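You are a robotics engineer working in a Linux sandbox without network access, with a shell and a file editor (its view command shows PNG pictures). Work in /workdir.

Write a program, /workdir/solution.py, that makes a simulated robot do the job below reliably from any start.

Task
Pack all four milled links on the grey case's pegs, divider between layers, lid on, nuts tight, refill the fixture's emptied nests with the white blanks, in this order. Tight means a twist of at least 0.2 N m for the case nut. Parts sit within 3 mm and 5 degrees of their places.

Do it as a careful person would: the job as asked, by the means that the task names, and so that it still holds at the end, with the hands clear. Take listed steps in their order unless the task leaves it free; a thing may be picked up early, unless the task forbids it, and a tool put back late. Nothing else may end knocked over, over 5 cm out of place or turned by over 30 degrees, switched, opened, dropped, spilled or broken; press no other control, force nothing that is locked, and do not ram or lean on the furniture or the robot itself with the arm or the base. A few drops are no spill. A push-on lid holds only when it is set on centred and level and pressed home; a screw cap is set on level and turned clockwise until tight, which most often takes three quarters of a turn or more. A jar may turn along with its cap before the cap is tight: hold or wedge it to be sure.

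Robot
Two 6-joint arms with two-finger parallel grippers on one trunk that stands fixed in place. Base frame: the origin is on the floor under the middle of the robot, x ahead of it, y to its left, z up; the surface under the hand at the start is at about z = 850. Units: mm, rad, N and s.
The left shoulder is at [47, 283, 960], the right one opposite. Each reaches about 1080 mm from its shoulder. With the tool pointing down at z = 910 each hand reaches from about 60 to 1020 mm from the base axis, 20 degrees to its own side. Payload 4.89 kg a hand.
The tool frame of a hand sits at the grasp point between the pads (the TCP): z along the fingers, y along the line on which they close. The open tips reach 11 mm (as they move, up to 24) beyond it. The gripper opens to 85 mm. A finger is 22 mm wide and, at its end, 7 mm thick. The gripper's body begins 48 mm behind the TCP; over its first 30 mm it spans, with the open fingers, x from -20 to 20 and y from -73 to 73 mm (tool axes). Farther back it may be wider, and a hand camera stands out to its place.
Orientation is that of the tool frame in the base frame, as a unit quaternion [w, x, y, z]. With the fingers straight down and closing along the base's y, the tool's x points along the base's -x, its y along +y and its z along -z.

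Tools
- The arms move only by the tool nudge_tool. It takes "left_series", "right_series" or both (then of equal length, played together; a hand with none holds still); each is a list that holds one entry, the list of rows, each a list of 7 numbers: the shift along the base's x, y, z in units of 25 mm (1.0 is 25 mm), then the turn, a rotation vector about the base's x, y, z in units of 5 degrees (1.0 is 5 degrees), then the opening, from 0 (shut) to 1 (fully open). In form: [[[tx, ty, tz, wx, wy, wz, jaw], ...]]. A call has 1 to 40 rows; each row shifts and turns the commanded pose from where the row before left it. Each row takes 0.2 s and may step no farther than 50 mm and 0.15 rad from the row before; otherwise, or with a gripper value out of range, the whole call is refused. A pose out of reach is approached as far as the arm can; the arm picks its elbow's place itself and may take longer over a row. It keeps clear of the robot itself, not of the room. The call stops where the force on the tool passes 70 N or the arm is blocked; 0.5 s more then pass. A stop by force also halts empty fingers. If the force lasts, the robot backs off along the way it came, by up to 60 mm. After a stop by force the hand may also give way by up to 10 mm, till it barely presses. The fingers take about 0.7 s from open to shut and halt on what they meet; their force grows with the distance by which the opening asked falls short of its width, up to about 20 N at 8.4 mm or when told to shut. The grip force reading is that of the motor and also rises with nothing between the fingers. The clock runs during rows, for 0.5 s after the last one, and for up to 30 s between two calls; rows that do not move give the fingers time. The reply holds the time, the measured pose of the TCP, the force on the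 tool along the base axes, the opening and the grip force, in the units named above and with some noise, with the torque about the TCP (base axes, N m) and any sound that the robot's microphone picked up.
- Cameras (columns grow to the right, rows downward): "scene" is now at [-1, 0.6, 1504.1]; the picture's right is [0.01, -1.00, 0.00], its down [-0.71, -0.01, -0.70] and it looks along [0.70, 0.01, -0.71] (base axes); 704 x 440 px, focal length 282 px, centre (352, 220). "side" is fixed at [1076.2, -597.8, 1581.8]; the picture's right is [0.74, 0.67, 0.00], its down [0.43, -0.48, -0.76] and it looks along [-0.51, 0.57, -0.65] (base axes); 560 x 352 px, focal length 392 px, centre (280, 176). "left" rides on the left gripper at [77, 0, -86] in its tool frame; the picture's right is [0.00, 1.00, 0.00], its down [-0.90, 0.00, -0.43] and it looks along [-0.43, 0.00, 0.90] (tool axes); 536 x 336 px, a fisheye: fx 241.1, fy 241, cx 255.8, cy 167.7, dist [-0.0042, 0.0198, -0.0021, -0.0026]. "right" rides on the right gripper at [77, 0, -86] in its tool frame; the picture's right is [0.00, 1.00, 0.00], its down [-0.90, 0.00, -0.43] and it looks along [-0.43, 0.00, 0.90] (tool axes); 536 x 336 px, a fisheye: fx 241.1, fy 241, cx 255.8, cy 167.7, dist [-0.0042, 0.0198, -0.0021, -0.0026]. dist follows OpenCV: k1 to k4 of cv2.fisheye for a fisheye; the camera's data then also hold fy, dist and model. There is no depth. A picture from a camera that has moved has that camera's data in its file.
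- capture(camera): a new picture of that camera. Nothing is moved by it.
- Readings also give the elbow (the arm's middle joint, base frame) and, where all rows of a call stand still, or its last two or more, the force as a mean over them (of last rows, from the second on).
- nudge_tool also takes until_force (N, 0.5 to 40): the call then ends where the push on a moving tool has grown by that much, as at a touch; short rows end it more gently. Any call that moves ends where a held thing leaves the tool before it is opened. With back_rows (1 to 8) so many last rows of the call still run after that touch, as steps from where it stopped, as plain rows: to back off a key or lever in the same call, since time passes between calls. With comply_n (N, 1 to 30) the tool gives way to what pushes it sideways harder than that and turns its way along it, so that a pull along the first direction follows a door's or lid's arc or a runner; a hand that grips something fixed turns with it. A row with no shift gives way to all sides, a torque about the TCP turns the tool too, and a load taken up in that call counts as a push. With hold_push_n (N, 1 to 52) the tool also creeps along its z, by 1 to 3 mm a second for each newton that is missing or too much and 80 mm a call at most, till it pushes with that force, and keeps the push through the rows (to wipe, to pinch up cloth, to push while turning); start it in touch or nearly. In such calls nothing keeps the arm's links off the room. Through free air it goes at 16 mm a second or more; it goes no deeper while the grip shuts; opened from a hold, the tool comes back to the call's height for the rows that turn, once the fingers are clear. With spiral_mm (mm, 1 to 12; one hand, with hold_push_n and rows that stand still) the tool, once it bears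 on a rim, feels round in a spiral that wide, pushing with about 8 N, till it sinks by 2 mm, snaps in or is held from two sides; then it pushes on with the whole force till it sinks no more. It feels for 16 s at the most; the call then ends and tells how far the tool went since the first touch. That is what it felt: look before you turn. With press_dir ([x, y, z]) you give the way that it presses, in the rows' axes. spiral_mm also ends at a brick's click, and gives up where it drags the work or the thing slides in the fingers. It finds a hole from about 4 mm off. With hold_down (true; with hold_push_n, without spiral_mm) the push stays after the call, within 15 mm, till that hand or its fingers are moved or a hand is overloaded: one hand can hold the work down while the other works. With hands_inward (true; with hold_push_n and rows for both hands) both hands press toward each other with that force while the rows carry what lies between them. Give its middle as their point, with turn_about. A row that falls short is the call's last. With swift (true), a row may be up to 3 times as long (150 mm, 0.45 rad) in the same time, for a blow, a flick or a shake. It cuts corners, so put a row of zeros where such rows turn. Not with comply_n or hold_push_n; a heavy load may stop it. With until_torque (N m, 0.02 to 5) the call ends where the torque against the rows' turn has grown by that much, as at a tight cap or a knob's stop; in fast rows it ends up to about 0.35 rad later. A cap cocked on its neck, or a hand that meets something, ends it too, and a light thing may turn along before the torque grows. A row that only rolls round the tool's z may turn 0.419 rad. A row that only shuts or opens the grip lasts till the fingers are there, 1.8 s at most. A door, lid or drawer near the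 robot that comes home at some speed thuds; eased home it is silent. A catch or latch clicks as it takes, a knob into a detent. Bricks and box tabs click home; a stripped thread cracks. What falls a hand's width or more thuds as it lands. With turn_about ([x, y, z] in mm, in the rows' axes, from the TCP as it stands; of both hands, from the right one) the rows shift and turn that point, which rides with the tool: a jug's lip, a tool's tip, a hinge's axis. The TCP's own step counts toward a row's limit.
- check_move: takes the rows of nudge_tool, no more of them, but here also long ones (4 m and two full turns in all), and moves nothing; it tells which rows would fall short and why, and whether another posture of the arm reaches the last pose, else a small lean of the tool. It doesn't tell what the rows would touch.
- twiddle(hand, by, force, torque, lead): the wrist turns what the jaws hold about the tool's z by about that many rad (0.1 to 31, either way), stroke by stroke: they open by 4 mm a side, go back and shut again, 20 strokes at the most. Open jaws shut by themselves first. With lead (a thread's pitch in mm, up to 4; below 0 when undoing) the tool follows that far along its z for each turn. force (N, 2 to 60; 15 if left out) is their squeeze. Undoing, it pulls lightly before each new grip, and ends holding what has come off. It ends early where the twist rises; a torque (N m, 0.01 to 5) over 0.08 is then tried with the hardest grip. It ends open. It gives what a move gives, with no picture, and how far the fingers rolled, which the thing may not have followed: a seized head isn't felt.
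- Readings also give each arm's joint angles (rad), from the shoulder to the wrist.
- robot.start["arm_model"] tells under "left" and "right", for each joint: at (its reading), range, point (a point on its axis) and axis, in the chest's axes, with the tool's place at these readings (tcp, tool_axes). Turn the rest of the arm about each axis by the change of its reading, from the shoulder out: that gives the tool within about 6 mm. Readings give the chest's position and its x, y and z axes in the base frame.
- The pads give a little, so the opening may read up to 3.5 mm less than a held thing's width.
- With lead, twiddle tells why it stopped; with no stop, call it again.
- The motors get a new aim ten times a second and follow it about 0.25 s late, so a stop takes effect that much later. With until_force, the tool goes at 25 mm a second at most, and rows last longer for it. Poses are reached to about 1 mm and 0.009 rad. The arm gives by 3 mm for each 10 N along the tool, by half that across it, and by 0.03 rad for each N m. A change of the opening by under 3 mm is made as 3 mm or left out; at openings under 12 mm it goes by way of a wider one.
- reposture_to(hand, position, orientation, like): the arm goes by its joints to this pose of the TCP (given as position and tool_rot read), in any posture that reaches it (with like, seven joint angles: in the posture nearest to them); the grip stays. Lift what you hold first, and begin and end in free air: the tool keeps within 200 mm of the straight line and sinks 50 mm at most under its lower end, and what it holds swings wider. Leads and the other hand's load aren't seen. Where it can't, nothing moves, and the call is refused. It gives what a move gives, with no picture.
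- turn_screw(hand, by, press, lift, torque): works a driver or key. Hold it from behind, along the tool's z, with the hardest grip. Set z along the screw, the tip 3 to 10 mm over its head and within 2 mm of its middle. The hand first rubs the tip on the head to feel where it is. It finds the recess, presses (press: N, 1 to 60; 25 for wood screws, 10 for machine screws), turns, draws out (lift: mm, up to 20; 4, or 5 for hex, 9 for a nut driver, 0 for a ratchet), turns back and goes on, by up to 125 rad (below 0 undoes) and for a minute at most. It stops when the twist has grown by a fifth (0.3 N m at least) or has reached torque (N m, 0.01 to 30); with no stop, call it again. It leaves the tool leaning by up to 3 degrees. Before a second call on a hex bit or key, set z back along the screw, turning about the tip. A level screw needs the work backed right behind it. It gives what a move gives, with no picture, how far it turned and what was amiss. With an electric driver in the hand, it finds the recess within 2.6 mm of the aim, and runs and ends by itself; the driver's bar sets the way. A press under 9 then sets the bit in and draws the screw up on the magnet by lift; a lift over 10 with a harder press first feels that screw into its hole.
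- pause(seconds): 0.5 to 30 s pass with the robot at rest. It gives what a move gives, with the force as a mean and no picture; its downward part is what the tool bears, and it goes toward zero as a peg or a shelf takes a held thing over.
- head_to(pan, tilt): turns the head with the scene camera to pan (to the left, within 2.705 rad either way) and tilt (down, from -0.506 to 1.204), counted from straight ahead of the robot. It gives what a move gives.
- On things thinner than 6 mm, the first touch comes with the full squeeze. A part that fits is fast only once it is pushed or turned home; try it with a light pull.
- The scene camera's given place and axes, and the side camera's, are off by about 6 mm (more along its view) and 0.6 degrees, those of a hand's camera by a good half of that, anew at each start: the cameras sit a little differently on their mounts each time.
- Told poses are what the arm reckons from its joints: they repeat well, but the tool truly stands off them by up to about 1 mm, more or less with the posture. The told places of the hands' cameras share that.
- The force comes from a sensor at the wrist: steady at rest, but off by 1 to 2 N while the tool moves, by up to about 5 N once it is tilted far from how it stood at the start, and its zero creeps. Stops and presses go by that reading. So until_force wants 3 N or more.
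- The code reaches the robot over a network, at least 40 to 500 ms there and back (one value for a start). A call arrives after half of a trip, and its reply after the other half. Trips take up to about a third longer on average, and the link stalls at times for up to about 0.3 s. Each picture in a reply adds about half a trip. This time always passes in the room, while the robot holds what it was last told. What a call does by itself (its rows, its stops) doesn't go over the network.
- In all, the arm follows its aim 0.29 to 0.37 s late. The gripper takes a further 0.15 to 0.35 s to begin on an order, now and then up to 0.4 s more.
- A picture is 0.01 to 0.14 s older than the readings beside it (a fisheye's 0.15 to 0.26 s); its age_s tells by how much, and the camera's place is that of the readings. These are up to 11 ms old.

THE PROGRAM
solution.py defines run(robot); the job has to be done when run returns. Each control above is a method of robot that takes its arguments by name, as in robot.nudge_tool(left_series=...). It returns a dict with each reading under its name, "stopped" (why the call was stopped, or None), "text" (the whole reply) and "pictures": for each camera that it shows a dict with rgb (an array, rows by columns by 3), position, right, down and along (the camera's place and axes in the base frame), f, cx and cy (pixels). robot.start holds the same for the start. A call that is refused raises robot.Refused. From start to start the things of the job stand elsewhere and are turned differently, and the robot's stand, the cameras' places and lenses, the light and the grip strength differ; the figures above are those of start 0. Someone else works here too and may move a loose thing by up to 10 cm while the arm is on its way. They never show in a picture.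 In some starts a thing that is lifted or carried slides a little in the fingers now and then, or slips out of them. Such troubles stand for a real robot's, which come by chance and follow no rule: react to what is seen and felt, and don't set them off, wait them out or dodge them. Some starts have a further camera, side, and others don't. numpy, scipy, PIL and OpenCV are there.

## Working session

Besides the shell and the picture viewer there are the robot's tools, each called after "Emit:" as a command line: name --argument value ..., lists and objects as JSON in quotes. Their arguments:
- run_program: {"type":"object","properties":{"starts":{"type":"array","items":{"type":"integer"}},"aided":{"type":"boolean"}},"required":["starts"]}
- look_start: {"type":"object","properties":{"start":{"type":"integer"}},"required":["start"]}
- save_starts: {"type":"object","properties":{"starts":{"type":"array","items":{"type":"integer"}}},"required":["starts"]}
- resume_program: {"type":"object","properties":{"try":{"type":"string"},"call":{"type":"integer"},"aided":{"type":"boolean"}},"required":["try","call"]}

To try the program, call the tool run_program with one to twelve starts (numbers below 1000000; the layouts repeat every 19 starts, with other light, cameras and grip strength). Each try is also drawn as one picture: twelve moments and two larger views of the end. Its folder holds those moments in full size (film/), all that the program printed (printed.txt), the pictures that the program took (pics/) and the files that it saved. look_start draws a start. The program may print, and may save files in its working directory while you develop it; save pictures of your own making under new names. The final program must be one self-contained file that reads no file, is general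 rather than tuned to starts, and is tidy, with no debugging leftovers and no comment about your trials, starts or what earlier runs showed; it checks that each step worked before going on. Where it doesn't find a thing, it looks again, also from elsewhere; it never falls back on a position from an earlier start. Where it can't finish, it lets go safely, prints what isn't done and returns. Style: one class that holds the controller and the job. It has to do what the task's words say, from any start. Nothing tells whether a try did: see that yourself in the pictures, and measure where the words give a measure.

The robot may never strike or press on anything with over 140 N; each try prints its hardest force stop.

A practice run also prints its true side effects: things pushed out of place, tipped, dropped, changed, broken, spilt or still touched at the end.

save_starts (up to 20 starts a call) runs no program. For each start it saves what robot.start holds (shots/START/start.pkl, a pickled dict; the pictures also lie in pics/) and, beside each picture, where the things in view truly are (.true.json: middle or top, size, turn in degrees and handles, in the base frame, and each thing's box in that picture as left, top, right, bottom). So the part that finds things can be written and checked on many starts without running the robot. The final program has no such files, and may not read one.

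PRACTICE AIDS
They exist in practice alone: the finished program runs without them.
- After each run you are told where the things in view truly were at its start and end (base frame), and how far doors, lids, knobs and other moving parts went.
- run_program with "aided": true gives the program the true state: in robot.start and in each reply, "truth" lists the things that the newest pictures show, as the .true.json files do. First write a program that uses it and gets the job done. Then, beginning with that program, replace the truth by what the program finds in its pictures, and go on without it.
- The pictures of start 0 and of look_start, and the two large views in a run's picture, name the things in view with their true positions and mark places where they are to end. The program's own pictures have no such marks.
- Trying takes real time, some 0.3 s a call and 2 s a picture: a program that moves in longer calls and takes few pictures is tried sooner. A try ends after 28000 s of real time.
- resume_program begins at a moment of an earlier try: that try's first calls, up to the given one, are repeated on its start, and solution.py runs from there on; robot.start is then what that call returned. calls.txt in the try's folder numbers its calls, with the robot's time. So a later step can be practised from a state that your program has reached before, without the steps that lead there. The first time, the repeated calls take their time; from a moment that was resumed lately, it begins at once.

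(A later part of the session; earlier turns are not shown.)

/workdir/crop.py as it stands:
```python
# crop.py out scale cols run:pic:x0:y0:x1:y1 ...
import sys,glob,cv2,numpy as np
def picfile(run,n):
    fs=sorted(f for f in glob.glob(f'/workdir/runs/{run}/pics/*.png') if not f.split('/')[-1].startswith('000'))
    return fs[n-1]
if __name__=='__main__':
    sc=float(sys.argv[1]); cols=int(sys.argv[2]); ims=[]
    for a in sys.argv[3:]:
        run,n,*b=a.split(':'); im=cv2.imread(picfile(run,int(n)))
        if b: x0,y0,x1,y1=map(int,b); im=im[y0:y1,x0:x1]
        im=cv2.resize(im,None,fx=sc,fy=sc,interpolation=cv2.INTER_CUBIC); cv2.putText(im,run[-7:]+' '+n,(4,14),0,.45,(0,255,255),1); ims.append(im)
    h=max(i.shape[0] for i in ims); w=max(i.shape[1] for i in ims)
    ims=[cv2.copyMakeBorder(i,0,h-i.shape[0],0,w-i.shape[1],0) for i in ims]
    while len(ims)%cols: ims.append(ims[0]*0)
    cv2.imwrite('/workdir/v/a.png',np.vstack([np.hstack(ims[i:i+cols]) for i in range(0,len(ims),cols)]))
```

```bash
cd /workdir && cat src/3_vision.py src/4_find.py
```

```text
    # ------------------------------------------------------------------ pictures

    def look(self, hand):
        self.shots = getattr(self, "shots", 0) + 1; trace("   picture", self.shots, hand, show(self.pose(hand)), self.width(hand), "t", self.readings["t"])  #DBG
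        self.readings.update(self.robot.capture(camera=hand))
        return self.view_of(hand, self.readings["pictures"][hand], self.pose(hand), self.width(hand))

    def view_of(self, hand, picture, tool, width):
        """A picture with its camera's corrected pose and a map of the pixels that show the room."""
        told = np.eye(4)
        u, _, vt = np.linalg.svd(np.array([picture["right"], picture["down"], picture["along"]], float).T)
        told[:3, :3], told[:3, 3] = u @ vt, picture["position"]
        image = cv2.GaussianBlur(picture["rgb"].astype(np.float32), (0, 0), 0.7)
        view = SimpleNamespace(hand=hand, lens=picture, image=image, tool=tool, told=told,
                               camera=told @ self.mount_error[hand])
        rows, columns = np.indices(image.shape[:2])
        view.clear = np.hypot(columns - picture["cx"], rows - picture["cy"]) < 1.1 * picture["f"]
        view.clear[:3] = view.clear[-3:] = view.clear[:, :3] = view.clear[:, -3:] = False
        view = self.without(view, [carried(view.tool, solid) for solid in self.gripper_solids(width)])
        slope = np.linalg.norm(image[:, 2:] - image[:, :-2], axis=2)[view.clear[:, 1:-1]] / 2
        view.faint = float(np.clip(3.0 * np.percentile(slope, 30), 1.5, 5.0))
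        return view

    @staticmethod
    def gripper_solids(width):
        """Convex pieces that cover the gripper, in the tool frame."""
        half, tip = width / 2, tip_reach(width)
        elbow_y, elbow_z = np.interp(width, (0, 85), (54, 64)), np.interp(width, (0, 85), (-58, -84))
        slices = [
            ((11.5, half, half + 7.5, tip), (11.5, half, half + 14, tip - 38)),
            ((13, half, half + 15, tip - 38), (13, half + 1, half + 32, tip - 48), (13, half + 1, half + 32, tip - 57)),
            ((20, half + 1, half + 14, tip - 42), (20, 5, 21, -77)),
            ((14, half + 18, half + 32, tip - 51), (14, elbow_y - 12, elbow_y + 9, elbow_z)),
            ((22, 0, 42, -52), (38, 0, 42, -80)),
        ]
        return [np.vstack([box_corners((-x, 0, x), (side * y0, side * y1), (z,)) for x, y0, y1, z in piece])
                for piece in slices for side in (1, -1)]

    @staticmethod
    def part_solids(kind, pose):
        length, width, height = SIZE[kind]
        boxes = [(length, width, height)] + ([(188, 22, 4), (60, 14, 22)] if kind == "lid" else [])
        spread = np.linspace(-0.5, 0.5, 5)
        return [carried(pose, box_corners(x * spread, y * spread, (0, z))) for x, y, z in boxes]

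    def without(self, view, solids):
        """The view with all that these convex solids hide left out."""
        hidden = np.zeros(view.clear.shape, np.uint8)
        for solid in solids:
            cv2.fillConvexPoly(hidden, cv2.convexHull(np.round(self.project(view, solid)).astype(np.int32)), 1)
        clear = view.clear & (cv2.dilate(hidden, np.ones((5, 5), np.uint8)) == 0)
        return SimpleNamespace(**{**vars(view), "clear": clear})

    @staticmethod
    def project(view, points):
        local = (points - view.camera[:3, 3]) @ view.camera[:3, :3]
        lens = view.lens
        radius = np.hypot(local[..., 0], local[..., 1]) + 1e-9
        angle = np.minimum(np.arctan2(radius, local[..., 2]), 1.45)
        scale = angle * np.polyval([*lens["dist"][::-1], 1.0], angle ** 2) / radius
        return local[..., :2] * scale[..., None] * (lens["f"], lens["fy"]) + (lens["cx"], lens["cy"])

    @staticmethod
    def shows(view, pixels):
        height, width = view.clear.shape
        columns, rows = np.moveaxis(np.round(pixels).astype(int), -1, 0)
        return view.clear[np.clip(rows, 0, height - 1), np.clip(columns, 0, width - 1)]

    def colours(self, view, pose, points):
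        """The colours at those of a part's points that show."""
        pixels = self.project(view, carried(pose, points))
        columns, rows = np.round(pixels[self.shows(view, pixels)]).astype(int).T
        return view.image[rows, columns] + 1.0

    def colour(self, view, pose, points):
        colours = self.colours(view, pose, points)
        return np.median(colours, axis=0) if len(colours) >= 3 else None

    # ------------------------------------------------------------------ edge models

    def visible_edges(self, view, model, pose, inside=None):
        """The model's points that the camera can see; inside is the case that the part lies in."""
        points = carried(pose, model[:, POINT])
        sight = view.camera[:3, 3] - points
        facing = np.sum(sight * (model[:, FACING] @ pose[:3, :3].T), axis=1) / np.linalg.norm(sight, axis=1)
        seen = (facing > 0.15) & self.shows(view, self.project(view, points))
        if inside is not None:
            rise = (inside[2, 3] + CASE_RIM - points[:, 2:]) / sight[:, 2:]
            at_rim = carried(np.linalg.inv(inside), points + sight * rise)
            seen &= (np.abs(at_rim[:, 0]) < 66.5) & (np.abs(at_rim[:, 1]) < 51.5)
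        return model[seen]

    def measure_edges(self, view, model, pose, radius):
        """For each model point: the nearest fitting edge across it, its normal and a weight."""
        points = carried(pose, model[:, POINT])
        pixels = self.project(view, points)
        along = self.project(view, points + 0.1 * model[:, TANGENT] @ pose[:3, :3].T) - pixels
        along /= np.linalg.norm(along, axis=1, keepdims=True)
        normal = np.c_[along[:, 1], -along[:, 0]]
        steps = np.arange(-radius - 0.75, radius + 0.8, 0.25)
        profiles = []
        for aside in (-0.8, 0.0, 0.8):
            at = (pixels + aside * along)[:, None] + normal[:, None] * steps[:, None]
            profiles.append(cv2.remap(view.image, at.astype(np.float32), None, cv2.INTER_CUBIC))
        profile = sum(profiles) / 3
        slope, steps = profile[:, 4:] - profile[:, :-4], steps[2:-2]
        strength = np.linalg.norm(slope, axis=2)
        crosswise = np.linalg.norm(profiles[2] - profiles[0], axis=2)[:, 2:-2] / 1.6
        merit = np.sqrt(strength) * np.exp(-0.5 * (steps / (0.6 * radius)) ** 2)
        merit *= np.where(slope.sum(axis=2) * model[:, BRIGHTER, None] < 0, 0.5, 1.0)
        merit *= (strength > view.faint) & (crosswise < 0.6 * strength)
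        merit = merit[:, 1:-1] * ((strength[:, 1:-1] >= strength[:, :-2]) & (strength[:, 1:-1] > strength[:, 2:]))
        index, best = np.arange(len(points)), merit.argmax(axis=1) + 1
        before, peak, after = (strength[index, best + k] for k in (-1, 0, 1))
        offset = steps[best] + 0.125 * np.clip((before - after) / np.minimum(before - 2 * peak + after, -1e-6), -1, 1)
        weight = (merit.max(axis=1) > 0) * np.minimum(1.0, peak / (4 * view.faint))
        return pixels + normal * offset[:, None], normal, weight

    def fit(self, view, kind, guess, freedom=RESTING, inside=None, radii=(5, 3.5, 2.5, 1.5, 1.5)):
        """Refines a part's pose on the picture's edges and tells how well the result is borne out."""
        pose, whole = guess, MODELS[kind]
        stiffness = np.diag(1.0 / np.square(freedom))
        if kind == "nut":
            stiffness[5, 5] = 100.0
        for radius in radii:
            model = self.visible_edges(view, whole, pose, inside)
            if len(model) < 12:
                return SimpleNamespace(kind=kind, pose=guess, support=0.0, holes=0.0, seen=0.0, doubt=np.inf)
            found, normal, weight = self.measure_edges(view, model, pose, radius)

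            def misses(trial):
                return np.sum((self.project(view, carried(trial, model[:, POINT])) - found) * normal, axis=1)

            miss = misses(pose)
            jacobian = np.stack([(misses(pose @ small_move(0.01 * unit)) - miss) / 0.01 for unit in np.eye(6)], axis=1)
            for _ in range(4):
                trust = weight / (1 + (4 * miss / radius) ** 2) / 0.5 ** 2
                information = jacobian.T @ (jacobian * trust[:, None]) + stiffness
                pull = jacobian.T @ (trust * miss) + stiffness @ six_of(np.linalg.inv(guess) @ pose)
                pose = pose @ small_move(-np.linalg.solve(information, pull))
                miss = misses(pose)
        matched = (weight > 0) & (np.abs(miss) < 0.9)
        main, holes = model[:, ROLE] != DETAIL, model[:, ROLE] == HOLE
        spread = np.sqrt(np.diag(np.linalg.inv(information)))
        return SimpleNamespace(
            kind=kind, pose=pose,
            support=matched[main].sum() / max(main.sum(), 1),
            holes=matched[holes].sum() / max(holes.sum(), 1),
            seen=main.sum() / np.sum(whole[:, ROLE] != DETAIL),
            doubt=float(max(spread[0], spread[1], spread[5] * (kind != "nut"))))

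    def edge_directions(self, view, xs, ys, z):
        """Edge directions on a level plane, as complex numbers of twice their angle."""
        points = np.stack(np.broadcast_arrays(xs[:, None], ys[None, :], z), axis=-1)
        pixels = self.project(view, points)
        pixels_per_cell = (xs[1] - xs[0]) * view.lens["f"] / np.linalg.norm(points - view.camera[:3, 3], axis=-1)
        plan = cv2.remap(view.image, pixels.astype(np.float32), None, cv2.INTER_LINEAR)
        slope = cv2.Sobel(plan, cv2.CV_32F, 0, 1, scale=1 / 8) + 1j * cv2.Sobel(plan, cv2.CV_32F, 1, 0, scale=1 / 8)
        energy = np.sum(np.abs(slope) ** 2, axis=2) + (1.5 * view.faint * pixels_per_cell) ** 2
        return (np.sum(slope ** 2, axis=2) / energy * self.shows(view, pixels)).astype(np.complex64)

    def candidates(self, view, kind, centre, reach, swing, cell, count):
        """The level poses around centre at which the part's outline matches the picture best."""
        model = MODELS[kind][MODELS[kind][:, ROLE] != DETAIL]
        radius = np.hypot(model[:, 0], model[:, 1]).max()
        size = fft.next_fast_len(int(2 * (reach + radius) / cell) + 4)
        offsets = (np.arange(size) - size // 2) * cell
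        xs, ys = centre[0, 3] + offsets, centre[1, 3] + offsets
        levels = np.round(model[:, 2] / 8)
        layers = [(model[levels == level], fft.fft2(self.edge_directions(
            view, xs, ys, centre[2, 3] + model[levels == level, 2].mean()))) for level in np.unique(levels)]
        steps = 0 if kind == "nut" else int(np.ceil(swing / np.degrees(1.8 * cell / radius)))
        best, best_yaw = np.full((size, size), -1.0), np.zeros((size, size))
        for yaw in yaw_of(centre) + np.linspace(-swing, swing, 2 * steps + 1) * (steps > 0):
            spin, product = np.exp(1j * np.radians(yaw)), 0
            for points, spectrum in layers:
                at = (points[:, 0] + 1j * points[:, 1]) * spin / cell
                template = np.zeros((size, size), np.complex64)
                np.add.at(template, (np.round(at.real).astype(int), np.round(at.imag).astype(int)),
                          -((points[:, 3] + 1j * points[:, 4]) * spin) ** 2)
                product = product + spectrum * np.conj(fft.fft2(template))
            score = fft.ifft2(product).real / len(model)
            best_yaw[score > best] = yaw
            best = np.maximum(best, score)
        best[np.maximum.outer(np.abs(offsets), np.abs(offsets)) > reach] = -1
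        rows, columns = np.nonzero((best == ndimage.maximum_filter(best, int(8 / cell) | 1)) & (best > 0.08))
        order = np.argsort(-best[rows, columns])[:count]
        return [frame(xs[i], ys[j], centre[2, 3], best_yaw[i, j]) for i, j in zip(rows[order], columns[order])]

    def looks_right(self, view, found):
        """Whether colours and holes agree with the kind of part that was matched."""
        kind, pose = found.kind, found.pose
        if kind == "nut on edge":
            top = self.colour(view, pose, box_corners((-6, -3, 0, 3, 6), (-4, 0, 4), (25,)))
            return top is not None and is_brass(top)
        if kind not in SIZE or kind == "case":
            return True
        if kind == "link":
            return found.holes > 0.45
        length, width, height = SIZE[kind]
        spread = np.array((-0.35, -0.2, 0.2, 0.35))
        top = self.colour(view, pose, box_corners(length * spread * (0.9 if kind == "nut" else 1), width * spread, (height,)))
        if top is None:
            return False
        red, green, blue = top
        if kind == "divider":
            return red > 1.4 * green and red > 2.0 * blue
        if kind == "nut":
            return found.holes > 0.3 and is_brass(top)
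        if kind == "lid":
            handle = self.colour(view, pose, box_corners((-20, -10, 0, 10, 20), (-2, 2), (20,)))
            return red < 1.5 * green and (handle is None or handle.sum() < 0.8 * top.sum())
        around = self.colours(view, pose, rectangle((-60, 60), (-32, 32), 0)[:, POINT])
        if len(around) < 10 or np.mean(around[:, 2] / around[:, 0] > 1.35 * blue / red) > 0.6:
            return False  # the blanks in the blue tray are of aluminium
        holes = self.fit(view, "link", pose, (0.05,) * 6, radii=(1.5,)).holes
        return holes < 0.45 and red < 1.5 * blue and top.sum() > 1.15 * np.percentile(around.sum(axis=1), 40)

    def search(self, view, kind, centre, reach, swing=90.0, freedom=RESTING, inside=None, count=8):
        """All parts of this kind within reach of centre, the best matched first."""
        distance = np.linalg.norm(view.camera[:3, 3] - centre[:3, 3])
        cell = float(np.clip(max(distance / 170, reach / 200), 1.0, 2.2))
        guesses = self.candidates(view, kind, centre, reach, swing, cell, count)
        if freedom == FALLEN:
            guesses += [centre] + [guess @ turn(tip) for guess in guesses[:3] for tip in TIPS]
        results = [self.fit(view, kind, guess, freedom, inside) for guess in guesses]
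        return self.ranked(found for found in results if found.support > 0.55 and found.seen > 0.3
                           and found.doubt < 1.5 and self.looks_right(view, found))

    @staticmethod
    def ranked(results):
        """The matches from the best down, each thing only once."""
        results = sorted(results, key=lambda found: -(found.support - 0.3) * np.sqrt(found.seen))
        return [a for i, a in enumerate(results)
                if all(apart(a.pose, b.pose) > (80 if a.kind in LARGE else 20) for b in results[:i])]

    # ------------------------------------------------------------------ finding things

    @staticmethod
    def viewpoint(place, distance, yaw=0.0, lean=LEAN):
        """The tool pose from which the camera looks at the place from this far away."""
        tool = tool_pose(0, 0, 0, yaw, lean)
        return shifted(tool, *place[:3, 3] - carried(tool @ CAMERA_MOUNT, (0, 0, distance)))

    def look_over(self, place, distance, hand=None):
        """Looks down at a place, with the first of a few headings at which the arm reaches well."""
        hand = hand or HANDS[int(place[1, 3] < -50 - 0.4 * max(0, place[0, 3] - 750))]
        poses = [self.viewpoint(place, distance, yaw * SIDE[hand], lean)
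                 for yaw, lean in ((0, 10), (90, LEAN), (90, 35), (0, -10), (0, -25))]
        self.travel(hand, next((pose for pose in poses if self.spare_reach(hand, pose) > 15), poses[-1]), FULL_OPENING)
        return self.look(hand)

    def survey(self, x, y):
        view = self.look_over(frame(x, y, BENCH_Z), 340)
        view.centre, view.emptied = (x, y), []
        self.overviews.append(view)
        return view

    def sightings(self, kind, views):
        """What these overviews show of one kind of thing, the best matched first."""
        results = []
        for view in views:
            view.camera = view.told @ self.mount_error[view.hand]
            centre = frame(*view.centre, self.bench[view.hand] + STANDS_AT.get(kind, 0))
            swing = 8 if kind in NESTS else 90
            for found in self.search(view, kind, centre, 280, swing, ON_UNKNOWN_LEVEL, count=20 if kind == "nut" else 10):
                if self.is_loose(found) and all(apart(found.pose, pose) > 20 for pose in view.emptied):
                    results.append(found)
        trace("  sightings", *map(show, self.ranked(results)))  #DBG
        return self.ranked(results)

    def hints(self, kind):
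        """Yields where a thing seems to be: first from the pictures at hand, then from new ones."""
        tried = []
        for lookout in (None, *LOOKOUTS):
            for found in self.sightings(kind, [self.survey(*lookout)] if lookout else self.overviews)[:3]:
                if sum(apart(found.pose, pose) < 15 for pose in tried) < 2:
                    tried.append(found.pose)
                    yield found.pose

    def is_loose(self, found):
        """Whether this is neither a part already in its place nor an aluminium blank in a tray or a rear nest."""
        if found.kind == "blank":
            x, y, _ = found.pose[:3, 3] - self.nests["right nest"][:3, 3]
            if x > -215 and y < -200 or any(apart(found.pose, nest @ frame(x=59)) < 15 for nest in self.nests.values()):
                return False
        return all(kind != found.kind or np.linalg.norm(found.pose[:3, 3] - pose[:3, 3]) > 11 for kind, pose in self.placed)

    def calibrate(self, hand):
        """Finds how the hand's camera sits on its mount, and the bench's height, from views of a plate."""
        for kind in ("lid", "divider")[::-SIDE[hand]]:
            for hint in self.hints(kind):
                views = self.views_around(hand, kind, hint)
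                if views and self.adjust_mount(hand, kind, views):
                    return
        raise RuntimeError(f"no plate was found to check the {hand} camera on")

    def views_around(self, hand, kind, pose):
        """Pictures of a part from several sides, each with the part's pose in it; begins anew if that moves."""
        stances = ((0, 0, 235, 0), (0, 25, 215, 120), (0, 25, 215, -120), (-80, 28, 205, 0), (0, 25, 320, 0), (80, 28, 205, 0))
        views = []
        for _ in range(14):
            yaw, lean, distance, aside = stances[len(views)]
            self.travel(hand, self.viewpoint(pose, distance, yaw * SIDE[hand], lean) @ frame(y=aside), FULL_OPENING)
            view = self.look(hand)
            results = [found for found in self.search(view, kind, pose, 130, freedom=(20, 20, 5, 1, 1, 10)) if found.support > 0.75]
            trace("  calibration view", *map(show, results))  #DBG
            if not results:
                return None
            turned = results[0].pose @ frame(yaw=180 * (abs(six_of(np.linalg.inv(pose) @ results[0].pose)[5]) > 90))
            if apart(turned, pose) > (10 if views else 40):
                views = []
            else:
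                views.append((view, turned))
            pose = levelled(turned)
            if len(views) == len(stances):
                return views
        return None

    def adjust_mount(self, hand, kind, views):
        first = levelled(views[0][1])

        def unpack(values):
            return small_move(values[:6]), shifted(first, *values[6:9]) @ frame(yaw=values[9])

        def misses(values):
            mount_error, part = unpack(values)
            terms = [values[:6] / (3, 3, 3, 0.4, 0.4, 0.4)]
            for view, model, (found, normal, weight) in measurements:
                view.camera = view.told @ mount_error
                pixels = self.project(view, carried(part, model[:, POINT]))
                terms.append(np.sum((pixels - found) * normal, axis=1) * np.sqrt(weight) / 0.4)
            return np.concatenate(terms)

        measurements = []
        for view, pose in views:
            model = self.visible_edges(view, MODELS[kind][MODELS[kind][:, ROLE] != DETAIL], pose)
            measurements.append((view, model, self.measure_edges(view, model, pose, 1.5)))
        result = optimize.least_squares(misses, np.zeros(10), loss="soft_l1")
        trace("calibrate", hand, kind, result.x.round(2), show(unpack(result.x)[1]), "miss80", round(np.percentile(np.abs(result.fun), 80), 3))  #DBG
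        if np.percentile(np.abs(result.fun), 80) > 1.5:
            return False
        self.mount_error[hand], part = unpack(result.x)
        self.bench[hand] = part[2, 3]
        return True

    def find_fixed(self, kind):
        """Finds the case or a nest and makes sure of it from close by."""
        for hint in self.hints(kind):
            view = self.look_over(hint, 260 if kind == "case" else 200, "left" if kind in NESTS else None)
            found = self.find_near(view, kind, hint)
            if found and found.support > 0.75 and found.seen > 0.6:
                return found.pose
        raise RuntimeError(f"the {kind} was not found")

    def find_near(self, view, kind, last, least=0.65):
        """The case or a nest in this view, at or around the pose where it was last seen."""
        guess = frame(*last[:2, 3], self.bench[view.hand] + STANDS_AT.get(kind, 0), yaw_of(last))
        for reach, swing in ((8, 3), (130, 8 if kind in NESTS else 45)):
            results = self.search(view, kind, guess, reach, swing, count=4)
            trace("  near", *map(show, results))  #DBG
            if results and results[0].support > least:
                return results[0]
        return None
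```

```bash
cd /workdir && cat src/5_handle.py src/6_nuts.py
```

```text
    # ------------------------------------------------------------------ picking

    @staticmethod
    def grasp_for(kind, lean, along=0.0):
        """The tool's pose in the frame of the part that it grips; along shifts it toward the camera's side."""
        if kind in UPRIGHT_GRIP:
            return tool_pose(-along, 0, UPRIGHT_GRIP[kind] + tip_reach(GRIP_WIDTH[kind]))
        plate = kind in ("divider", "lid")
        along += KNOB_Y - 1.5 if kind == "divider" else 0
        sine = np.sin(np.radians(lean))
        tips = tool_pose(-along - 8 * sine, 0, 2.0 + plate * SIZE[kind][2] + 11 * sine, 0, lean)
        return frame(yaw=90 * plate) @ tips @ frame(z=-tip_reach(GRIP_WIDTH[kind]))

    @staticmethod
    def facing(part, grasp, heading):
        """The part's pose, end for end if that brings the tool's yaw nearer to this heading."""
        return min((part, part @ frame(yaw=180)), key=lambda pose: abs(yaw_of(pose @ grasp) - heading))

    def plan_grip(self, part, place):
        """The hand and grasp that best reach both the part and its place, and the reach that they have to spare."""
        plans = []
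        for hand, lean, heading in itertools.product(place.hands, (LEAN, 32, 38), place.pick_headings):
            grasp = self.grasp_for(place.kind, lean, place.along)
            start = self.facing(part, grasp, heading) @ grasp
            end = self.facing(place.seat(), grasp, place.heading[hand]) @ grasp
            spare = min(self.spare_reach(hand, shifted(tool, z=z)) for tool in (start, end) for z in (0, 45))
            merit = (min(spare, 25) - 0.5 * (lean - LEAN) + 0.002 * SIDE[hand] * (start[1, 3] + end[1, 3])
                     - 0.001 * abs(yaw_of(start) - yaw_of(end)) - 30 * self.near_guard(start))
            plans.append(SimpleNamespace(hand=hand, grasp=grasp, tool=start, spare=spare, merit=merit))
        return max(plans, key=lambda plan: plan.merit)

    def near_guard(self, tool):
        """Whether the wrist would come close to the machine's guard, which hangs left of the fixture."""
        x, y, _ = carried(tool, (0, 0, -242)) - self.nests["left nest"][:3, 3]
        return x > -230 and y > -80

    def roomy_yaw(self, nut, others):
        """The turn of the fingers that keeps them clear of the case and of these other nuts."""
        def room(yaw):
            line = carried(frame(*nut[:3, 3], yaw), box_corners((0,), np.linspace(-58, 58, 13), (0,)))[:, None, :2]
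            walls = carried(self.case, MODELS["case"][:, POINT])[:, :2]
            gaps = [np.linalg.norm(line[3:-3] - other[:2, 3], axis=2).min() - 25 for other in others]
            return min(12, np.linalg.norm(line - walls, axis=2).min() - 15, *gaps)
        return max((0, 30, -30, 60, -60, 90), key=room)

    def pick_loose(self, part, place, freedom):
        """Picks up the part that was seen about here, and tells with which hand; None if it is not there."""
        kind, close = place.kind, False
        for _ in range(6):
            if close:
                if self.move(plan.hand, shifted(plan.tool, z=30), step=5.0, still=1, until_force=6):
                    self.move(plan.hand, shifted(self.aim[plan.hand], z=15), still=2)
            else:
                plan = self.plan_grip(part, place)
                if plan.spare < 0:
                    return None
                if freedom == ON_BENCH:
                    part = shifted(part, z=self.bench[plan.hand] - part[2, 3])
                rise = max(60, self.carry_height(plan.hand, plan.tool, plan.tool) - plan.tool[2, 3])
                self.travel(plan.hand, shifted(plan.tool, z=rise), FULL_OPENING)
            results = self.search(self.look(plan.hand), kind, part, 130, freedom=freedom, count=20 if kind == "nut" else 8)
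            poses = sorted((found.pose for found in results if found.support > 0.75 and self.is_loose(found)),
                           key=lambda pose: apart(pose, part))
            trace("  pick look", plan.hand, close, *map(show, results))  #DBG
            if not poses and not close:
                return None
            if not poses:
                close = False
                continue
            seen = frame(*poses[0][:3, 3], self.roomy_yaw(poses[0], poses[1:])) if kind == "nut" else poses[0]
            seen = self.facing(seen, plan.grasp, yaw_of(plan.tool))
            if close and apart(seen, part) < 5:
                self.pick(plan.hand, kind, seen, plan.grasp, 9.0 if freedom == FALLEN else 5.0)
                if freedom != FALLEN:
                    self.free_spot = seen
                return plan.hand
            close, part, plan.tool = apart(seen, part) < 25, seen, seen @ plan.grasp
        return None

    def pick(self, hand, kind, part, grasp, leeway=5.0):
        """Closes the fingers on the part, at most leeway higher than planned, and lifts it a little."""
        tool, opening = part @ grasp, GRIP_WIDTH[kind] + 12
        over = shifted(tool, z=max(28, self.aim[hand][2, 3] - tool[2, 3]))
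        self.move(hand, over, opening=opening, step=20, still=2)
        self.lower(hand, over[2, 3] - tool[2, 3], force=5.0, step=5.0)
        short = self.pose(hand)[2, 3] - tool[2, 3]
        if short < leeway:
            self.set_opening(hand, 0)
        trace("  grip", hand, kind, show(tool), "short", round(short, 1), "width", self.width(hand), self.readings[hand + "_grasp_force"], self.readings[hand + "_wrist_force"])  #DBG
        if short >= leeway or not -4 < self.width(hand) - GRIP_WIDTH[kind] < 2.5:
            self.let_go(hand, opening)
            raise RuntimeError(f"the fingers did not get hold of the {kind}")
        grip = np.linalg.inv(self.pose(hand)) @ part
        centring = carried(grip, carried(grasp, (0, 0, tip_reach(GRIP_WIDTH[kind]))))[1]
        self.held[hand], self.lost_at = SimpleNamespace(kind=kind, grip=shifted(grip, y=-centring)), None
        for view in self.overviews:
            view.emptied.append(part)
        if self.move(hand, shifted(self.aim[hand], z=24), step=5.0, until_force=12):
            self.lost_at = part
            self.let_go(hand, opening)
            raise RuntimeError(f"the {kind} did not come free")

    def let_go(self, hand, opening, rise=45.0):
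        self.held[hand] = None
        self.set_opening(hand, opening)
        self.move(hand, shifted(self.aim[hand], z=rise), step=15)

    def measure_grip(self, hand):
        """Measures how the held part sits in the fingers, and returns the view of what lies around it."""
        held, view = self.held[hand], self.look(hand)
        guess = view.tool @ held.grip
        found = self.fit(view, held.kind, guess, IN_HAND)
        change = six_of(np.linalg.inv(guess) @ found.pose)
        trace("  held", show(found), "change", change.round(2))  #DBG
        if found.support < 0.75:
            slides = itertools.product((0, -5, 5, -10, 10), (0, 6), (0, -8, 8))
            guesses = [view.tool @ small_move((x, 0, z, 0, tilt, 0)) @ held.grip for x, z, tilt in slides]
            found = max((self.fit(view, held.kind, guess, FALLEN) for guess in guesses), key=lambda fit: fit.support)
            trace("  held again", show(found), "change", six_of(np.linalg.inv(guess) @ found.pose).round(2))  #DBG
        elif held.kind not in ("divider", "lid") and np.abs(change[2:5]).max() < 2.5:
            found = self.fit(view, held.kind, guess, NOT_TIPPED)  # glare on a small part feigns a slight tilt
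            trace("  held level", show(found), "change", six_of(np.linalg.inv(guess) @ found.pose).round(2))  #DBG
        if found.support > 0.6:
            held.grip = np.linalg.inv(view.tool) @ found.pose
        return self.without(view, self.part_solids(held.kind, view.tool @ held.grip))

    # ------------------------------------------------------------------ placing

    def tool_for(self, hand, seat, heading):
        """The tool's pose with the held part at this seat."""
        grasp = np.linalg.inv(self.held[hand].grip)
        if self.held[hand].kind == "nut":
            seat = frame(*seat[:3, 3], heading - yaw_of(grasp))
        return self.facing(seat, grasp, heading) @ grasp

    def line_up(self, hand, place):
        """Measures the held part and its place in one picture, from beside the place or else from higher up."""
        (x, y), height = place.view_from
        for farther in (0, 0, 70, 0):
            seat = place.seat()
            tool = self.tool_for(hand, seat, place.heading[hand])
            aside = carried(frame(yaw=yaw_of(tool)), (x + farther, y, 0))
            self.travel(hand, shifted(tool, *aside[:2], self.bench[hand] + height + farther - seat[2, 3]))
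            if place.measure(self.measure_grip(hand)) and apart(place.seat(), seat) < 15:
                trace("  seat", show(place.seat()))  #DBG
                return self.tool_for(hand, place.seat(), place.heading[hand])
        raise RuntimeError(f"the place of the {place.kind} could not be measured")

    def insert(self, hand, tool, place, probes):
        """Lowers the held part into its place; where it lands on an edge, tries a little to the side."""
        self.move(hand, shifted(tool, z=self.aim[hand][2, 3] - tool[2, 3]), step=30)
        if self.lower(hand, self.aim[hand][2, 3] - tool[2, 3] - place.entry - 7, step=5.0):
            self.move(hand, shifted(self.aim[hand], z=10))
            return False
        for x, y in probes:
            self.settle(hand, shifted(tool, x * place.play, y * place.play, place.entry + 2), 0.45 * place.play)
            touched = self.lower(hand, place.entry + 7)
            short = self.pose(hand)[2, 3] - tool[2, 3]
            trace("  probe", x, y, "short", round(short, 2), "off", (self.pose(hand)[:2, 3] - tool[:2, 3]).round(2), self.readings[hand + "_wrist_force"], self.readings[hand + "_torque"])  #DBG
            if 1.5 < short < place.guided:
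                self.lower(hand, short + 5, force=10.0)
                short = self.pose(hand)[2, 3] - tool[2, 3]
                trace("  pushed", round(short, 2))  #DBG
            if touched and short < min(3.5, 0.6 * place.guided):
                return True
            self.move(hand, shifted(self.aim[hand], z=place.entry + 4 - short), step=6.0)
            if not touched:
                break
        return False

    def put(self, hand, place):
        """Sets the held part into its place and makes sure that it sits there."""
        rounds = (PROBES[first:first + place.tries] for first in range(0, len(PROBES), place.tries))
        if not any(self.insert(hand, self.line_up(hand, place), place, probes) for probes in rounds):
            raise RuntimeError(f"the {place.kind} did not go into its place")
        self.let_go(hand, GRIP_WIDTH[place.kind] + place.release, place.view_from[1] + self.bench[hand] - place.seat()[2, 3])
        self.move(hand, opening=FULL_OPENING, still=3)
        if not self.sits(self.look(hand), place):
            self.lost_at = place.seat()
            raise RuntimeError(f"the {place.kind} does not sit in its place")

    def sits(self, view, place):
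        """Whether the part is seen in its place. A white blank, felt to go in, may be lost in the fixture's glare."""
        place.check(view)
        found = self.fit(view, place.kind, place.seat(), NOT_TIPPED if place.kind == "nut" else IN_HAND)
        miss = six_of(np.linalg.inv(place.seat()) @ found.pose)
        trace("  placed", show(found), miss.round(2))  #DBG
        if place.kind == "blank" and found.support < 0.8:
            return True
        return found.support > 0.6 and np.abs(miss[:2]).max() < 2.5 and miss[2] < 3 and np.abs(miss[3:]).max() < 3.5

    def set_aside(self, hand):
        """Lays the held part down where the last loose one was taken from; one on edge so that it tips flat."""
        kind, seat = self.held[hand].kind, levelled(self.free_spot)
        tool = self.tool_for(hand, seat, 0)
        if kind in ON_EDGE.values():
            part = tool @ self.held[hand].grip
            tool = part @ frame(z=6) @ turn((42, 0, 0)) @ np.linalg.inv(part) @ tool
        self.travel(hand, shifted(tool, z=35))
        self.lower(hand, 50)
        self.held[hand], self.laid_at = None, seat
        self.set_opening(hand, GRIP_WIDTH[kind] + 10)
        self.move(hand, self.aim[hand] @ frame(z=-40), step=10)

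    def novelty(self, found):
        """How much better a match is than in the first pictures; what stood there all along has none."""
        before = [self.fit(view, found.kind, found.pose, (2, 2, 4, 2, 2, 2)) for view in self.overviews[:4]
                  if all(apart(found.pose, pose) > 12 for pose in view.emptied)]
        return found.support - max([0.5] + [fit.support for fit in before if fit.seen > 0.6])

    def fallen_parts(self, kind):
        """Yields what may be the lost part, at all heights and in all postures in which it can come to rest."""
        for x, y, distance in ((0, 0, 260), (0, 0, 360), (-100, 0, 300), (0, 150, 300), (0, -150, 300), (-220, 0, 360)):
            middle = frame(*self.lost_at[:2, 3] + (x, y), BENCH_Z)
            view, results = self.look_over(middle, distance), []
            for posture, height in itertools.product({kind, ON_EDGE.get(kind, kind)}, (0, 14, 28, 46, 78, 96)):
                results += self.search(view, posture, shifted(middle, z=height), 0.6 * distance, freedom=FALLEN)
            results = [found for found in results if found.support > 0.75 and self.is_loose(found)
                       and -8 < found.pose[2, 3] - BENCH_Z < FIXTURE_TOP + 15]
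            results = [(self.novelty(found), found) for found in self.ranked(results)]
            trace("  fallen", *[f"{show(f)} new {n:.2f}" for n, f in results])  #DBG
            yield from (found for new, found in sorted(results, key=lambda result: -result[0])[:2] if new > 0.1)

    def rescue(self, kind, attempt):
        """Takes a lost part from wherever it lies, by another grip at each attempt, and lays it flat again."""
        for found in self.fallen_parts(kind):
            place = self.place(found.kind, lambda: levelled(self.free_spot), heading={"left": 0, "right": 0})
            place.pick_headings = ((25, -25), (90,), (-90,))[attempt % 3]
            if kind in ("link", "blank"):
                place.along = (0, 25, -25, 12)[attempt % 4]
            for nest in NESTS:
                if apart(found.pose, self.nests[nest]) < 12 and attempt % 2 == 0:
                    place.hands, place.pick_headings, place.along = ("left",), NEST_GRIP[nest][:1], NEST_GRIP[nest][1]
            hand = self.pick_loose(found.pose, place, FALLEN)
            if hand:
                self.set_aside(hand)
                return
        raise RuntimeError(f"the lost {kind} was not found")

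    # ------------------------------------------------------------------ tightening

    def roll(self, hand, degrees, opening, step=23.0, still=0, **options):
        """Sets the opening and then rolls the tool about its own axis, clockwise for a positive angle."""
        self.jaw[hand] = opening / FULL_OPENING
        count = int(np.ceil(abs(degrees) / step))
        axis, advance = self.aim[hand][:3, 2], NUT_PITCH * degrees / 360
        turning = [*map(float, np.r_[axis * advance / 25, axis * degrees / 5] / count), self.jaw[hand]]
        resting = [0.0] * 6 + [self.jaw[hand]]
        rows = [resting] + [turning] * count + [resting] * still
        self.readings.update(self.robot.nudge_tool(**{hand + "_series": [rows]}, **options))
        stopped = self.readings["stopped"]
        self.aim[hand] = self.pose(hand) if stopped else self.aim[hand] @ frame(z=advance, yaw=degrees)
        trace("   roll", round(degrees), round(yaw_of(self.pose(hand)), 1), self.width(hand), self.readings[hand + "_grasp_force"], self.readings[hand + "_torque"][2], (stopped or "")[:18], [(t["centre"][2], t.get("yaw")) for t in self.readings.get("truth", []) if t["name"] == "case nut" and np.hypot(*(t["centre"] - self.pose(hand)[:3, 3])[:2]) < 20])  #DBG
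        return stopped

    def hold_case(self, hand, end):
        """Presses shut fingers on the lid, at the corner farthest from the nut that is to be turned."""
        outward = SIDE[hand] * np.sign(self.case[1, 1])
        corner = carried(self.case, (-end * 58, outward * 42, CASE_RIM + 4))
        tool = tool_pose(*corner, 90 * SIDE[hand], 42) @ frame(11, 0, -tip_reach(0))
        self.parked.discard(hand)
        self.fly(hand, shifted(tool, y=70 * SIDE[hand], z=80), 0)
        self.move(hand, shifted(tool, z=12), step=25)
        if not self.lower(hand, 18) or abs(self.pose(hand)[2, 3] - tool[2, 3]) > 5:
            raise RuntimeError("the second hand did not find the lid")
        self.move(hand, still=5, hold_push_n=12, press_dir=[0, 0, -1], hold_down=True)
        trace("  holding", show(tool), show(self.pose(hand)), self.readings[hand + "_wrist_force"])  #DBG

    def release_case(self, hand):
        self.move(hand, shifted(self.pose(hand), z=25), shifted(self.pose(hand), y=70 * SIDE[hand], z=80), step=25)
        self.park(hand)

    def run_down(self, hand):
        """Turns the nut in long strokes until it meets the lid, and tells whether it did."""
        for _ in range(12):
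            self.roll(hand, yaw_of(self.aim[hand]) - 125, NUT_OPENING)
            seated = self.roll(hand, 250, 0, until_torque=0.15)
            if seated or self.width(hand) < GRIP_WIDTH["nut"] - 5:
                return bool(seated)
        return False

    def pull_tight(self, hand):
        """Turns the nut slowly up to a safe margin over the twist asked, or as far as the fingers hold."""
        for torque in (1.7 * TIGHT, 1.7 * TIGHT, 1.2 * TIGHT, 1.05 * TIGHT):
            self.roll(hand, yaw_of(self.aim[hand]) - 40.5, NUT_OPENING)
            self.set_opening(hand, 0)
            trace("  try torque", round(torque, 2))  #DBG
            if "torque" in (self.roll(hand, 48, 0, step=1.25, until_torque=torque) or ""):
                return True
        return False

    def tighten(self, hand, end):
        """Runs down and tightens the nut on this end's stud while the other hand holds the case."""
        other, seat = HANDS[hand == "left"], self.case @ frame(end * STUD_X, 0, CASE_RIM + 4)
        self.travel(hand, shifted(tool_pose(*seat[:3, 3], 90 * SIDE[hand]), z=60), NUT_OPENING)
        self.lower(hand, 60 - 3.5 - tip_reach(GRIP_WIDTH["nut"]), step=5.0)
        try:
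            self.hold_case(other, end)
            return self.run_down(hand) and self.pull_tight(hand)
        finally:
            self.let_go(hand, NUT_OPENING)
            self.release_case(other)

    def nut_height(self, hand, end):
        """How high over the lid the nut is seen on this end's stud; None where it is not seen there."""
        self.travel(hand, tool_pose(*carried(self.case, (end * STUD_X, 0, 105)), 90 * SIDE[hand]), FULL_OPENING)
        view = self.look(hand)
        self.measure_case(view, "closed case")
        seat = self.case @ frame(end * STUD_X, 0, CASE_RIM + 4)
        found = max((self.fit(view, "nut", shifted(seat, z=z), (0.3, 0.3, 5, 0.1, 0.1, 1)) for z in (0, 5)),
                    key=lambda fit: fit.support)
        trace("  tight nut", show(found), six_of(np.linalg.inv(seat) @ found.pose).round(2))  #DBG
        return found.pose[2, 3] - seat[2, 3] if found.support > 0.55 else None
```

```bash
cd /workdir && cat src/7_job.py; cat build.sh; ls; cat rv.py; cat exp3.py; cat res.py
```

```text
    # ------------------------------------------------------------------ the places of the parts

    def measure_case(self, view, kind="case"):
        found = self.find_near(view, kind, self.case)
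        if found:
            self.case = found.pose
        return bool(found)

    def measure_divider(self, view):
        if not self.measure_case(view):
            return False
        found = self.fit(view, "divider", self.case @ frame(z=CASE_FLOOR + 16), (2, 2, 0.5, 0.1, 0.1, 1), self.case, (3.5, 2.5, 1.5, 1.5))
        trace("  divider in case", show(found), six_of(np.linalg.inv(self.case) @ found.pose).round(2))  #DBG
        if found.support > 0.6:
            self.divider_in_case = np.linalg.inv(self.case) @ found.pose
        return True

    def measure_nest(self, view, nest):
        found = self.find_near(view, nest, self.nests[nest])
        if found:
            self.nests[nest] = found.pose
        return bool(found)

    def place(self, kind, seat, **details):
        """What there is to know about setting a part down.

        seat gives the part's pose at its place, measure brings that up to date from a view, and check does so
        once the part is there. view_from is where the part is held for that view: a shift in the heading's axes
        and a height above the bench. The part may first touch at entry above its seat, is held by its guides
        from guided on, and has play to all sides. After so many tries the grip is measured anew, as a touch may
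        shift it. The fingers open by release to let go.
        """
        place = SimpleNamespace(kind=kind, seat=seat, hands=HANDS, heading={"left": 90, "right": -90}, along=0.0,
                                pick_headings=(25, -25),
                                measure=self.measure_case, view_from=((50, 0), 76), play=1.0, tries=4, release=10)
        vars(place).update(details)
        vars(place).setdefault("check", place.measure)
        return place

    def link_place(self, layer, end):
        def seat():
            floor = self.divider_in_case @ frame(z=SIZE["divider"][2]) if layer else frame(z=CASE_FLOOR)
            return self.case @ floor @ frame(end * PEG_X, 0, 0, 90)
        return self.place("link", seat, measure=self.measure_divider if layer else self.measure_case,
                          view_from=((25, 0), 80), entry=PEG_HEIGHT + 1, guided=PEG_HEIGHT - 1.5, release=5)

    def divider_place(self):
        return self.place("divider", lambda: self.case @ frame(z=CASE_FLOOR + 16), entry=CASE_RIM - 20, guided=8, tries=1)

    def lid_place(self):
        return self.place("lid", lambda: self.case @ frame(z=CASE_RIM), check=lambda view: self.measure_case(view, "closed case"),
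                          view_from=((60, 0), 72), entry=STUD_TOP - CASE_RIM, guided=14.5, play=0.7)

    def nut_place(self, end):
        return self.place("nut", lambda: self.case @ frame(end * STUD_X, 0, STUD_TOP - NUT_DROP),
                          hands=HANDS if end > 0 else ("left",),
                          measure=lambda view: self.measure_case(view, "closed case"), view_from=((35, 0), 76),
                          entry=NUT_DROP, guided=4.5, play=0.8)

    def nest_place(self, nest, kind="blank"):
        heading, along = NEST_GRIP[nest]
        return self.place(kind, lambda: self.nests[nest] @ frame(yaw=90), hands=("left",), heading={"left": heading},
                          along=along, measure=lambda view: self.measure_nest(view, nest), view_from=((0, heading), 115),
                          entry=NEST_WALL, guided=11, play=0.6, release=6)

    # ------------------------------------------------------------------ the job

    def fetch_loose(self, place):
        for hint in itertools.chain([] if self.laid_at is None else [self.laid_at], self.hints(place.kind)):
            hand = self.pick_loose(hint, place, ON_UNKNOWN_LEVEL if place.kind == "link" else ON_BENCH)
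            if hand:
                return hand
        raise RuntimeError(f"no loose {place.kind} was found")

    def fetch_from_nest(self, nest):
        source = self.nest_place(nest, "link")
        heading = source.heading["left"]
        source.pick_headings = (heading,)
        plan = self.plan_grip(source.seat(), source)
        self.travel("left", shifted(plan.tool, z=45), FULL_OPENING)
        if not source.measure(self.look("left")):
            raise RuntimeError(f"the {nest} could not be measured")
        self.pick("left", "link", self.facing(source.seat(), plan.grasp, heading), plan.grasp)
        return "left"

    def transfer(self, place, nest=None):
        """Brings a part to its place, from a nest or from where it lies loose, and copes with setbacks."""
        trace("=====", place.kind, nest, self.readings["t"], "call", self.robot.n)  #DBG
        self.laid_at, rescues = None, itertools.count()
        for _ in range(9):
            try:
                hand = next((hand for hand in HANDS if self.held[hand]), None)
                if hand:
                    self.set_aside(hand)
                if self.lost_at is not None:
                    self.rescue(place.kind, next(rescues))
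                hand = self.fetch_from_nest(nest) if nest and self.laid_at is None else self.fetch_loose(place)
                self.put(hand, place)
                self.placed.append((place.kind, place.seat()))
                return hand
            except RuntimeError as setback:
                print(f"Setback: {setback}.")
                trace("!!!!! SETBACK", setback, "call", self.robot.n, show(self.lost_at))  #DBG
        raise RuntimeError(f"the {place.kind} could not be brought to its place")

    def fasten(self, end):
        """Sets a nut on this end's stud and tightens it."""
        place = self.nut_place(end)
        hand = self.transfer(place)
        for _ in range(4):
            try:
                tight = self.tighten(hand, end)
                height = self.nut_height(hand, end)
            except RuntimeError as setback:
                print(f"Setback: {setback}.")
                trace("!!!!! SETBACK", setback, "call", self.robot.n)  #DBG
                continue
            if tight and (height is None or height < 2):
                return
            if height is None:
                _, self.lost_at = self.placed.pop()
                hand = self.transfer(place)
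        raise RuntimeError("a nut did not get tight")

    def get_ready(self):
        for lookout in LOOKOUTS[:2]:
            self.survey(*lookout)
        for hand in HANDS[::-1]:
            self.calibrate(hand)
        for lookout in LOOKOUTS[2:4]:
            self.survey(*lookout)
        self.case = self.find_fixed("case")
        self.nests["right nest"] = self.find_fixed("right nest")
        self.nests["left nest"] = self.nests["right nest"] @ frame(y=NEST_PITCH)

    def work(self):
        steps = [
            ("finding the case and the fixture", self.get_ready),
            ("the first link", lambda: self.transfer(self.link_place(0, 1))),
            ("the second link", lambda: self.transfer(self.link_place(0, -1))),
            ("the divider", lambda: self.transfer(self.divider_place())),
            ("the third link", lambda: self.transfer(self.link_place(1, 1), "right nest")),
            ("the fourth link", lambda: self.transfer(self.link_place(1, -1), "left nest")),
            ("the lid", lambda: self.transfer(self.lid_place())),
            ("the far nut", lambda: self.fasten(1)),
            ("the near nut", lambda: self.fasten(-1)),
            ("the right blank", lambda: self.transfer(self.nest_place("right nest"))),
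            ("the left blank", lambda: self.transfer(self.nest_place("left nest"))),
        ]
        steps = steps[getattr(self, "skip", 0):]  #DBG
        try:
            while steps:
                steps[0][1]()
                steps.pop(0)
                trace("STATE", {k: v for k, v in vars(self).items() if k in ("bench", "parked")}, "call", self.robot.n); dump(self, len(steps))  #DBG
            print("The job is done.")
            trace("DONE", self.readings["t"])  #DBG
        except (RuntimeError, self.robot.Refused) as failure:
            print(f"Stopped: {failure}. Not done: {', '.join(name for name, _ in steps)}.")
            trace("!!!!! STOPPED", failure)  #DBG
        self.withdraw()

    def withdraw(self):
        """Lays down what is still held and takes both hands clear of the work."""
        for hand in sorted(HANDS, key=lambda hand: not self.held[hand]):
            try:
                if self.held[hand]:
                    self.set_aside(hand)
                self.park(hand)
            except (RuntimeError, self.robot.Refused) as failure:
                print(f"The {hand} hand could not be taken clear: {failure}.")


def run(robot):
    robot = Counted(robot)  #DBG
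    LinkPacker(robot).work()
class Counted:  #DBG
    def __init__(s, r): s.r = r; s.n = 0; s.start = r.start; s.Refused = r.Refused  #DBG
    def __getattr__(s, k):  #DBG
        def call(**a):  #DBG
            s.n += 1; r = getattr(s.r, k)(**a)  #DBG
            for line in r.get("text", "").splitlines():  #DBG
                if "sound" in line or "heard" in line or "microphone" in line: trace("   SOUND call", s.n, line[:200])  #DBG
            return r  #DBG
        return call  #DBG
def dump(P, left):  #DBG
    import pickle; pickle.dump(dict({k: v for k, v in vars(P).items() if k not in ("robot", "readings", "overviews")}, call=P.robot.n), open(f"state{11 - left}.pkl", "wb"))  #DBG
#!/bin/bash
# build.sh [final]
cd /workdir
if [ "$1" = final ]; then cat src/[0-9]_*.py | grep -v '#DBG$' > solution.py; else cat src/[0-9]_*.py > solution.py; fi
python3 -m py_compile solution.py && wc -l solution.py
__pycache__
base.py
build.sh
calL0.npy
crop.py
dev.py
ed.py
exp1.py
exp2.py
exp3.py
geo.py
geo2.py
hz.py
kin.py
lay.py
lg.sh
mont.py
pics
pm.py
res.py
runs
rv.py
shots
solution.py
src
start0
t1.py
t10.py
t11.py
t12.py
t2.py
t3.py
t4.py
t5.py
t6.py
t7.py
t8.py
t9.py
tq.py
v
vis.py
# views of a run as the program saw them
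from dev import *
import crop,re
def logged(run):
    return {int(m[1]):(m[2],[float(m[i]) for i in range(3,8)],float(m[8])) for m in re.finditer(r'picture (\d+) (\w+) \((\S+) (\S+) (\S+) y(\S+) t(\S+)\) (\S+)',open(f'/workdir/runs/{run}/log.txt').read())}
def state(run,n=None):
    fs=sorted(glob.glob(f'/workdir/runs/{run}/state*.pkl'),key=lambda f:int(re.findall(r'state(\d+)',f)[0]))
    P=packer(); st=pickle.load(open(fs[-1] if n is None else f'/workdir/runs/{run}/state{n}.pkl','rb')); st.pop('call'); vars(P).update(st); return P
def view(P,run,n):
    hand,p,w=logged(run)[n]; f=crop.picfile(run,n)
    pic=json.load(open(f[:-4]+'.json')); pic['rgb']=cv2.imread(f)[:,:,::-1].copy(); pic['dist']=np.array(pic['dist'])
    told=np.eye(4); told[:3,:3]=np.array([pic['right'],pic['down'],pic['along']]).T; told[:3,3]=pic['position']
    tool=told@np.linalg.inv(S.CAMERA_MOUNT)
    up=tool[:3,:3]@[1,0,0]; lean=np.degrees(np.arcsin(up[2]))
    tool=S.tool_pose(*p[:3],p[3],np.sign(lean)*p[4] if p[4]>1 else 0) if abs(abs(lean)-p[4])<2 else S.shifted(tool,*(np.array(p[:3])-tool[:3,3]))
    return P.view_of(hand,pic,tool,w)

_fly, _transfer = LinkPacker.fly, LinkPacker.transfer
def transfer(self, place, nest=None):
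    if not hasattr(self, "rng"): self.rng = np.random.default_rng(int(abs(self.robot.start["left_position"][0]) * 10) + SEED)
    self.drop = self.rng.random() < 0.75
    return _transfer(self, place, nest)
def fly(self, hand, goal, opening=None):
    if not (self.held[hand] and getattr(self, "drop", False)): return _fly(self, hand, goal, opening)
    self.drop = False; start = self.aim[hand]; height = self.carry_height(hand, start, goal)
    lifted, over = (self.within_reach(hand, shifted(pose, z=max(0.0, height - pose[2, 3]))) for pose in (start, goal))
    self.move(hand, lifted)
    way = [self.within_reach(hand, p) for p in poses_between(self.aim[hand], over, 44.0)]
    k = int(self.rng.integers(0, len(way) + 1)); held = self.held[hand]; self.held[hand] = None
    poses = [self.aim[hand]] + way[:k + 3] + [way[min(k + 2, len(way) - 1)]] * 3
    rows = [[*map(float, np.r_[(b - a)[:3, 3] / 25, six_of(b @ np.linalg.inv(a))[3:] / 5]), 0.0 if i < k else min(1.0, (GRIP_WIDTH[held.kind] + 14) / 85)] for i, (a, b) in enumerate(zip(poses, poses[1:]))]
    self.readings.update(self.robot.nudge_tool(**{hand + "_series": [rows[:40]]})); self.aim[hand] = self.pose(hand); self.jaw[hand] = rows[-1][6]
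    self.lost_at = self.pose(hand) @ held.grip
    self.move(hand, still=5)
    r = self.robot.capture(camera=hand)
    self.shots += 1
    trace("DROPPED", held.kind, k, len(way), show(self.lost_at), [(t["centre"], t.get("yaw"), t.get("tilt")) for t in r.get("truth", []) if held.kind in t["name"] and "case" != t["name"][-4:] and "alum" not in t["name"] and np.hypot(*(t["centre"] - self.lost_at[:3, 3])[:2]) < 200])
    raise RuntimeError("test drop")
LinkPacker.fly, LinkPacker.transfer = fly, transfer
# res.py RUN_DIR stateN [extra.py]: builds a solution.py that goes on from that state
import sys,pickle,base64,subprocess
subprocess.run('/workdir/build.sh')
raw=open(f'/workdir/runs/{sys.argv[1]}/state{sys.argv[2]}.pkl','rb').read(); st=pickle.loads(raw)
extra=open(sys.argv[3]).read() if len(sys.argv)>3 else 'def go(P): P.work()\n'
open('/workdir/solution.py','a').write(f'''
{extra}
def run(robot):
    import pickle,base64
    robot=Counted(robot); P=LinkPacker(robot); st=pickle.loads(base64.b64decode({base64.b64encode(raw)!r}))
    robot.n=st.pop("call"); vars(P).update(st); P.skip={sys.argv[2]}; go(P)
''')
print('call',st['call'])
```

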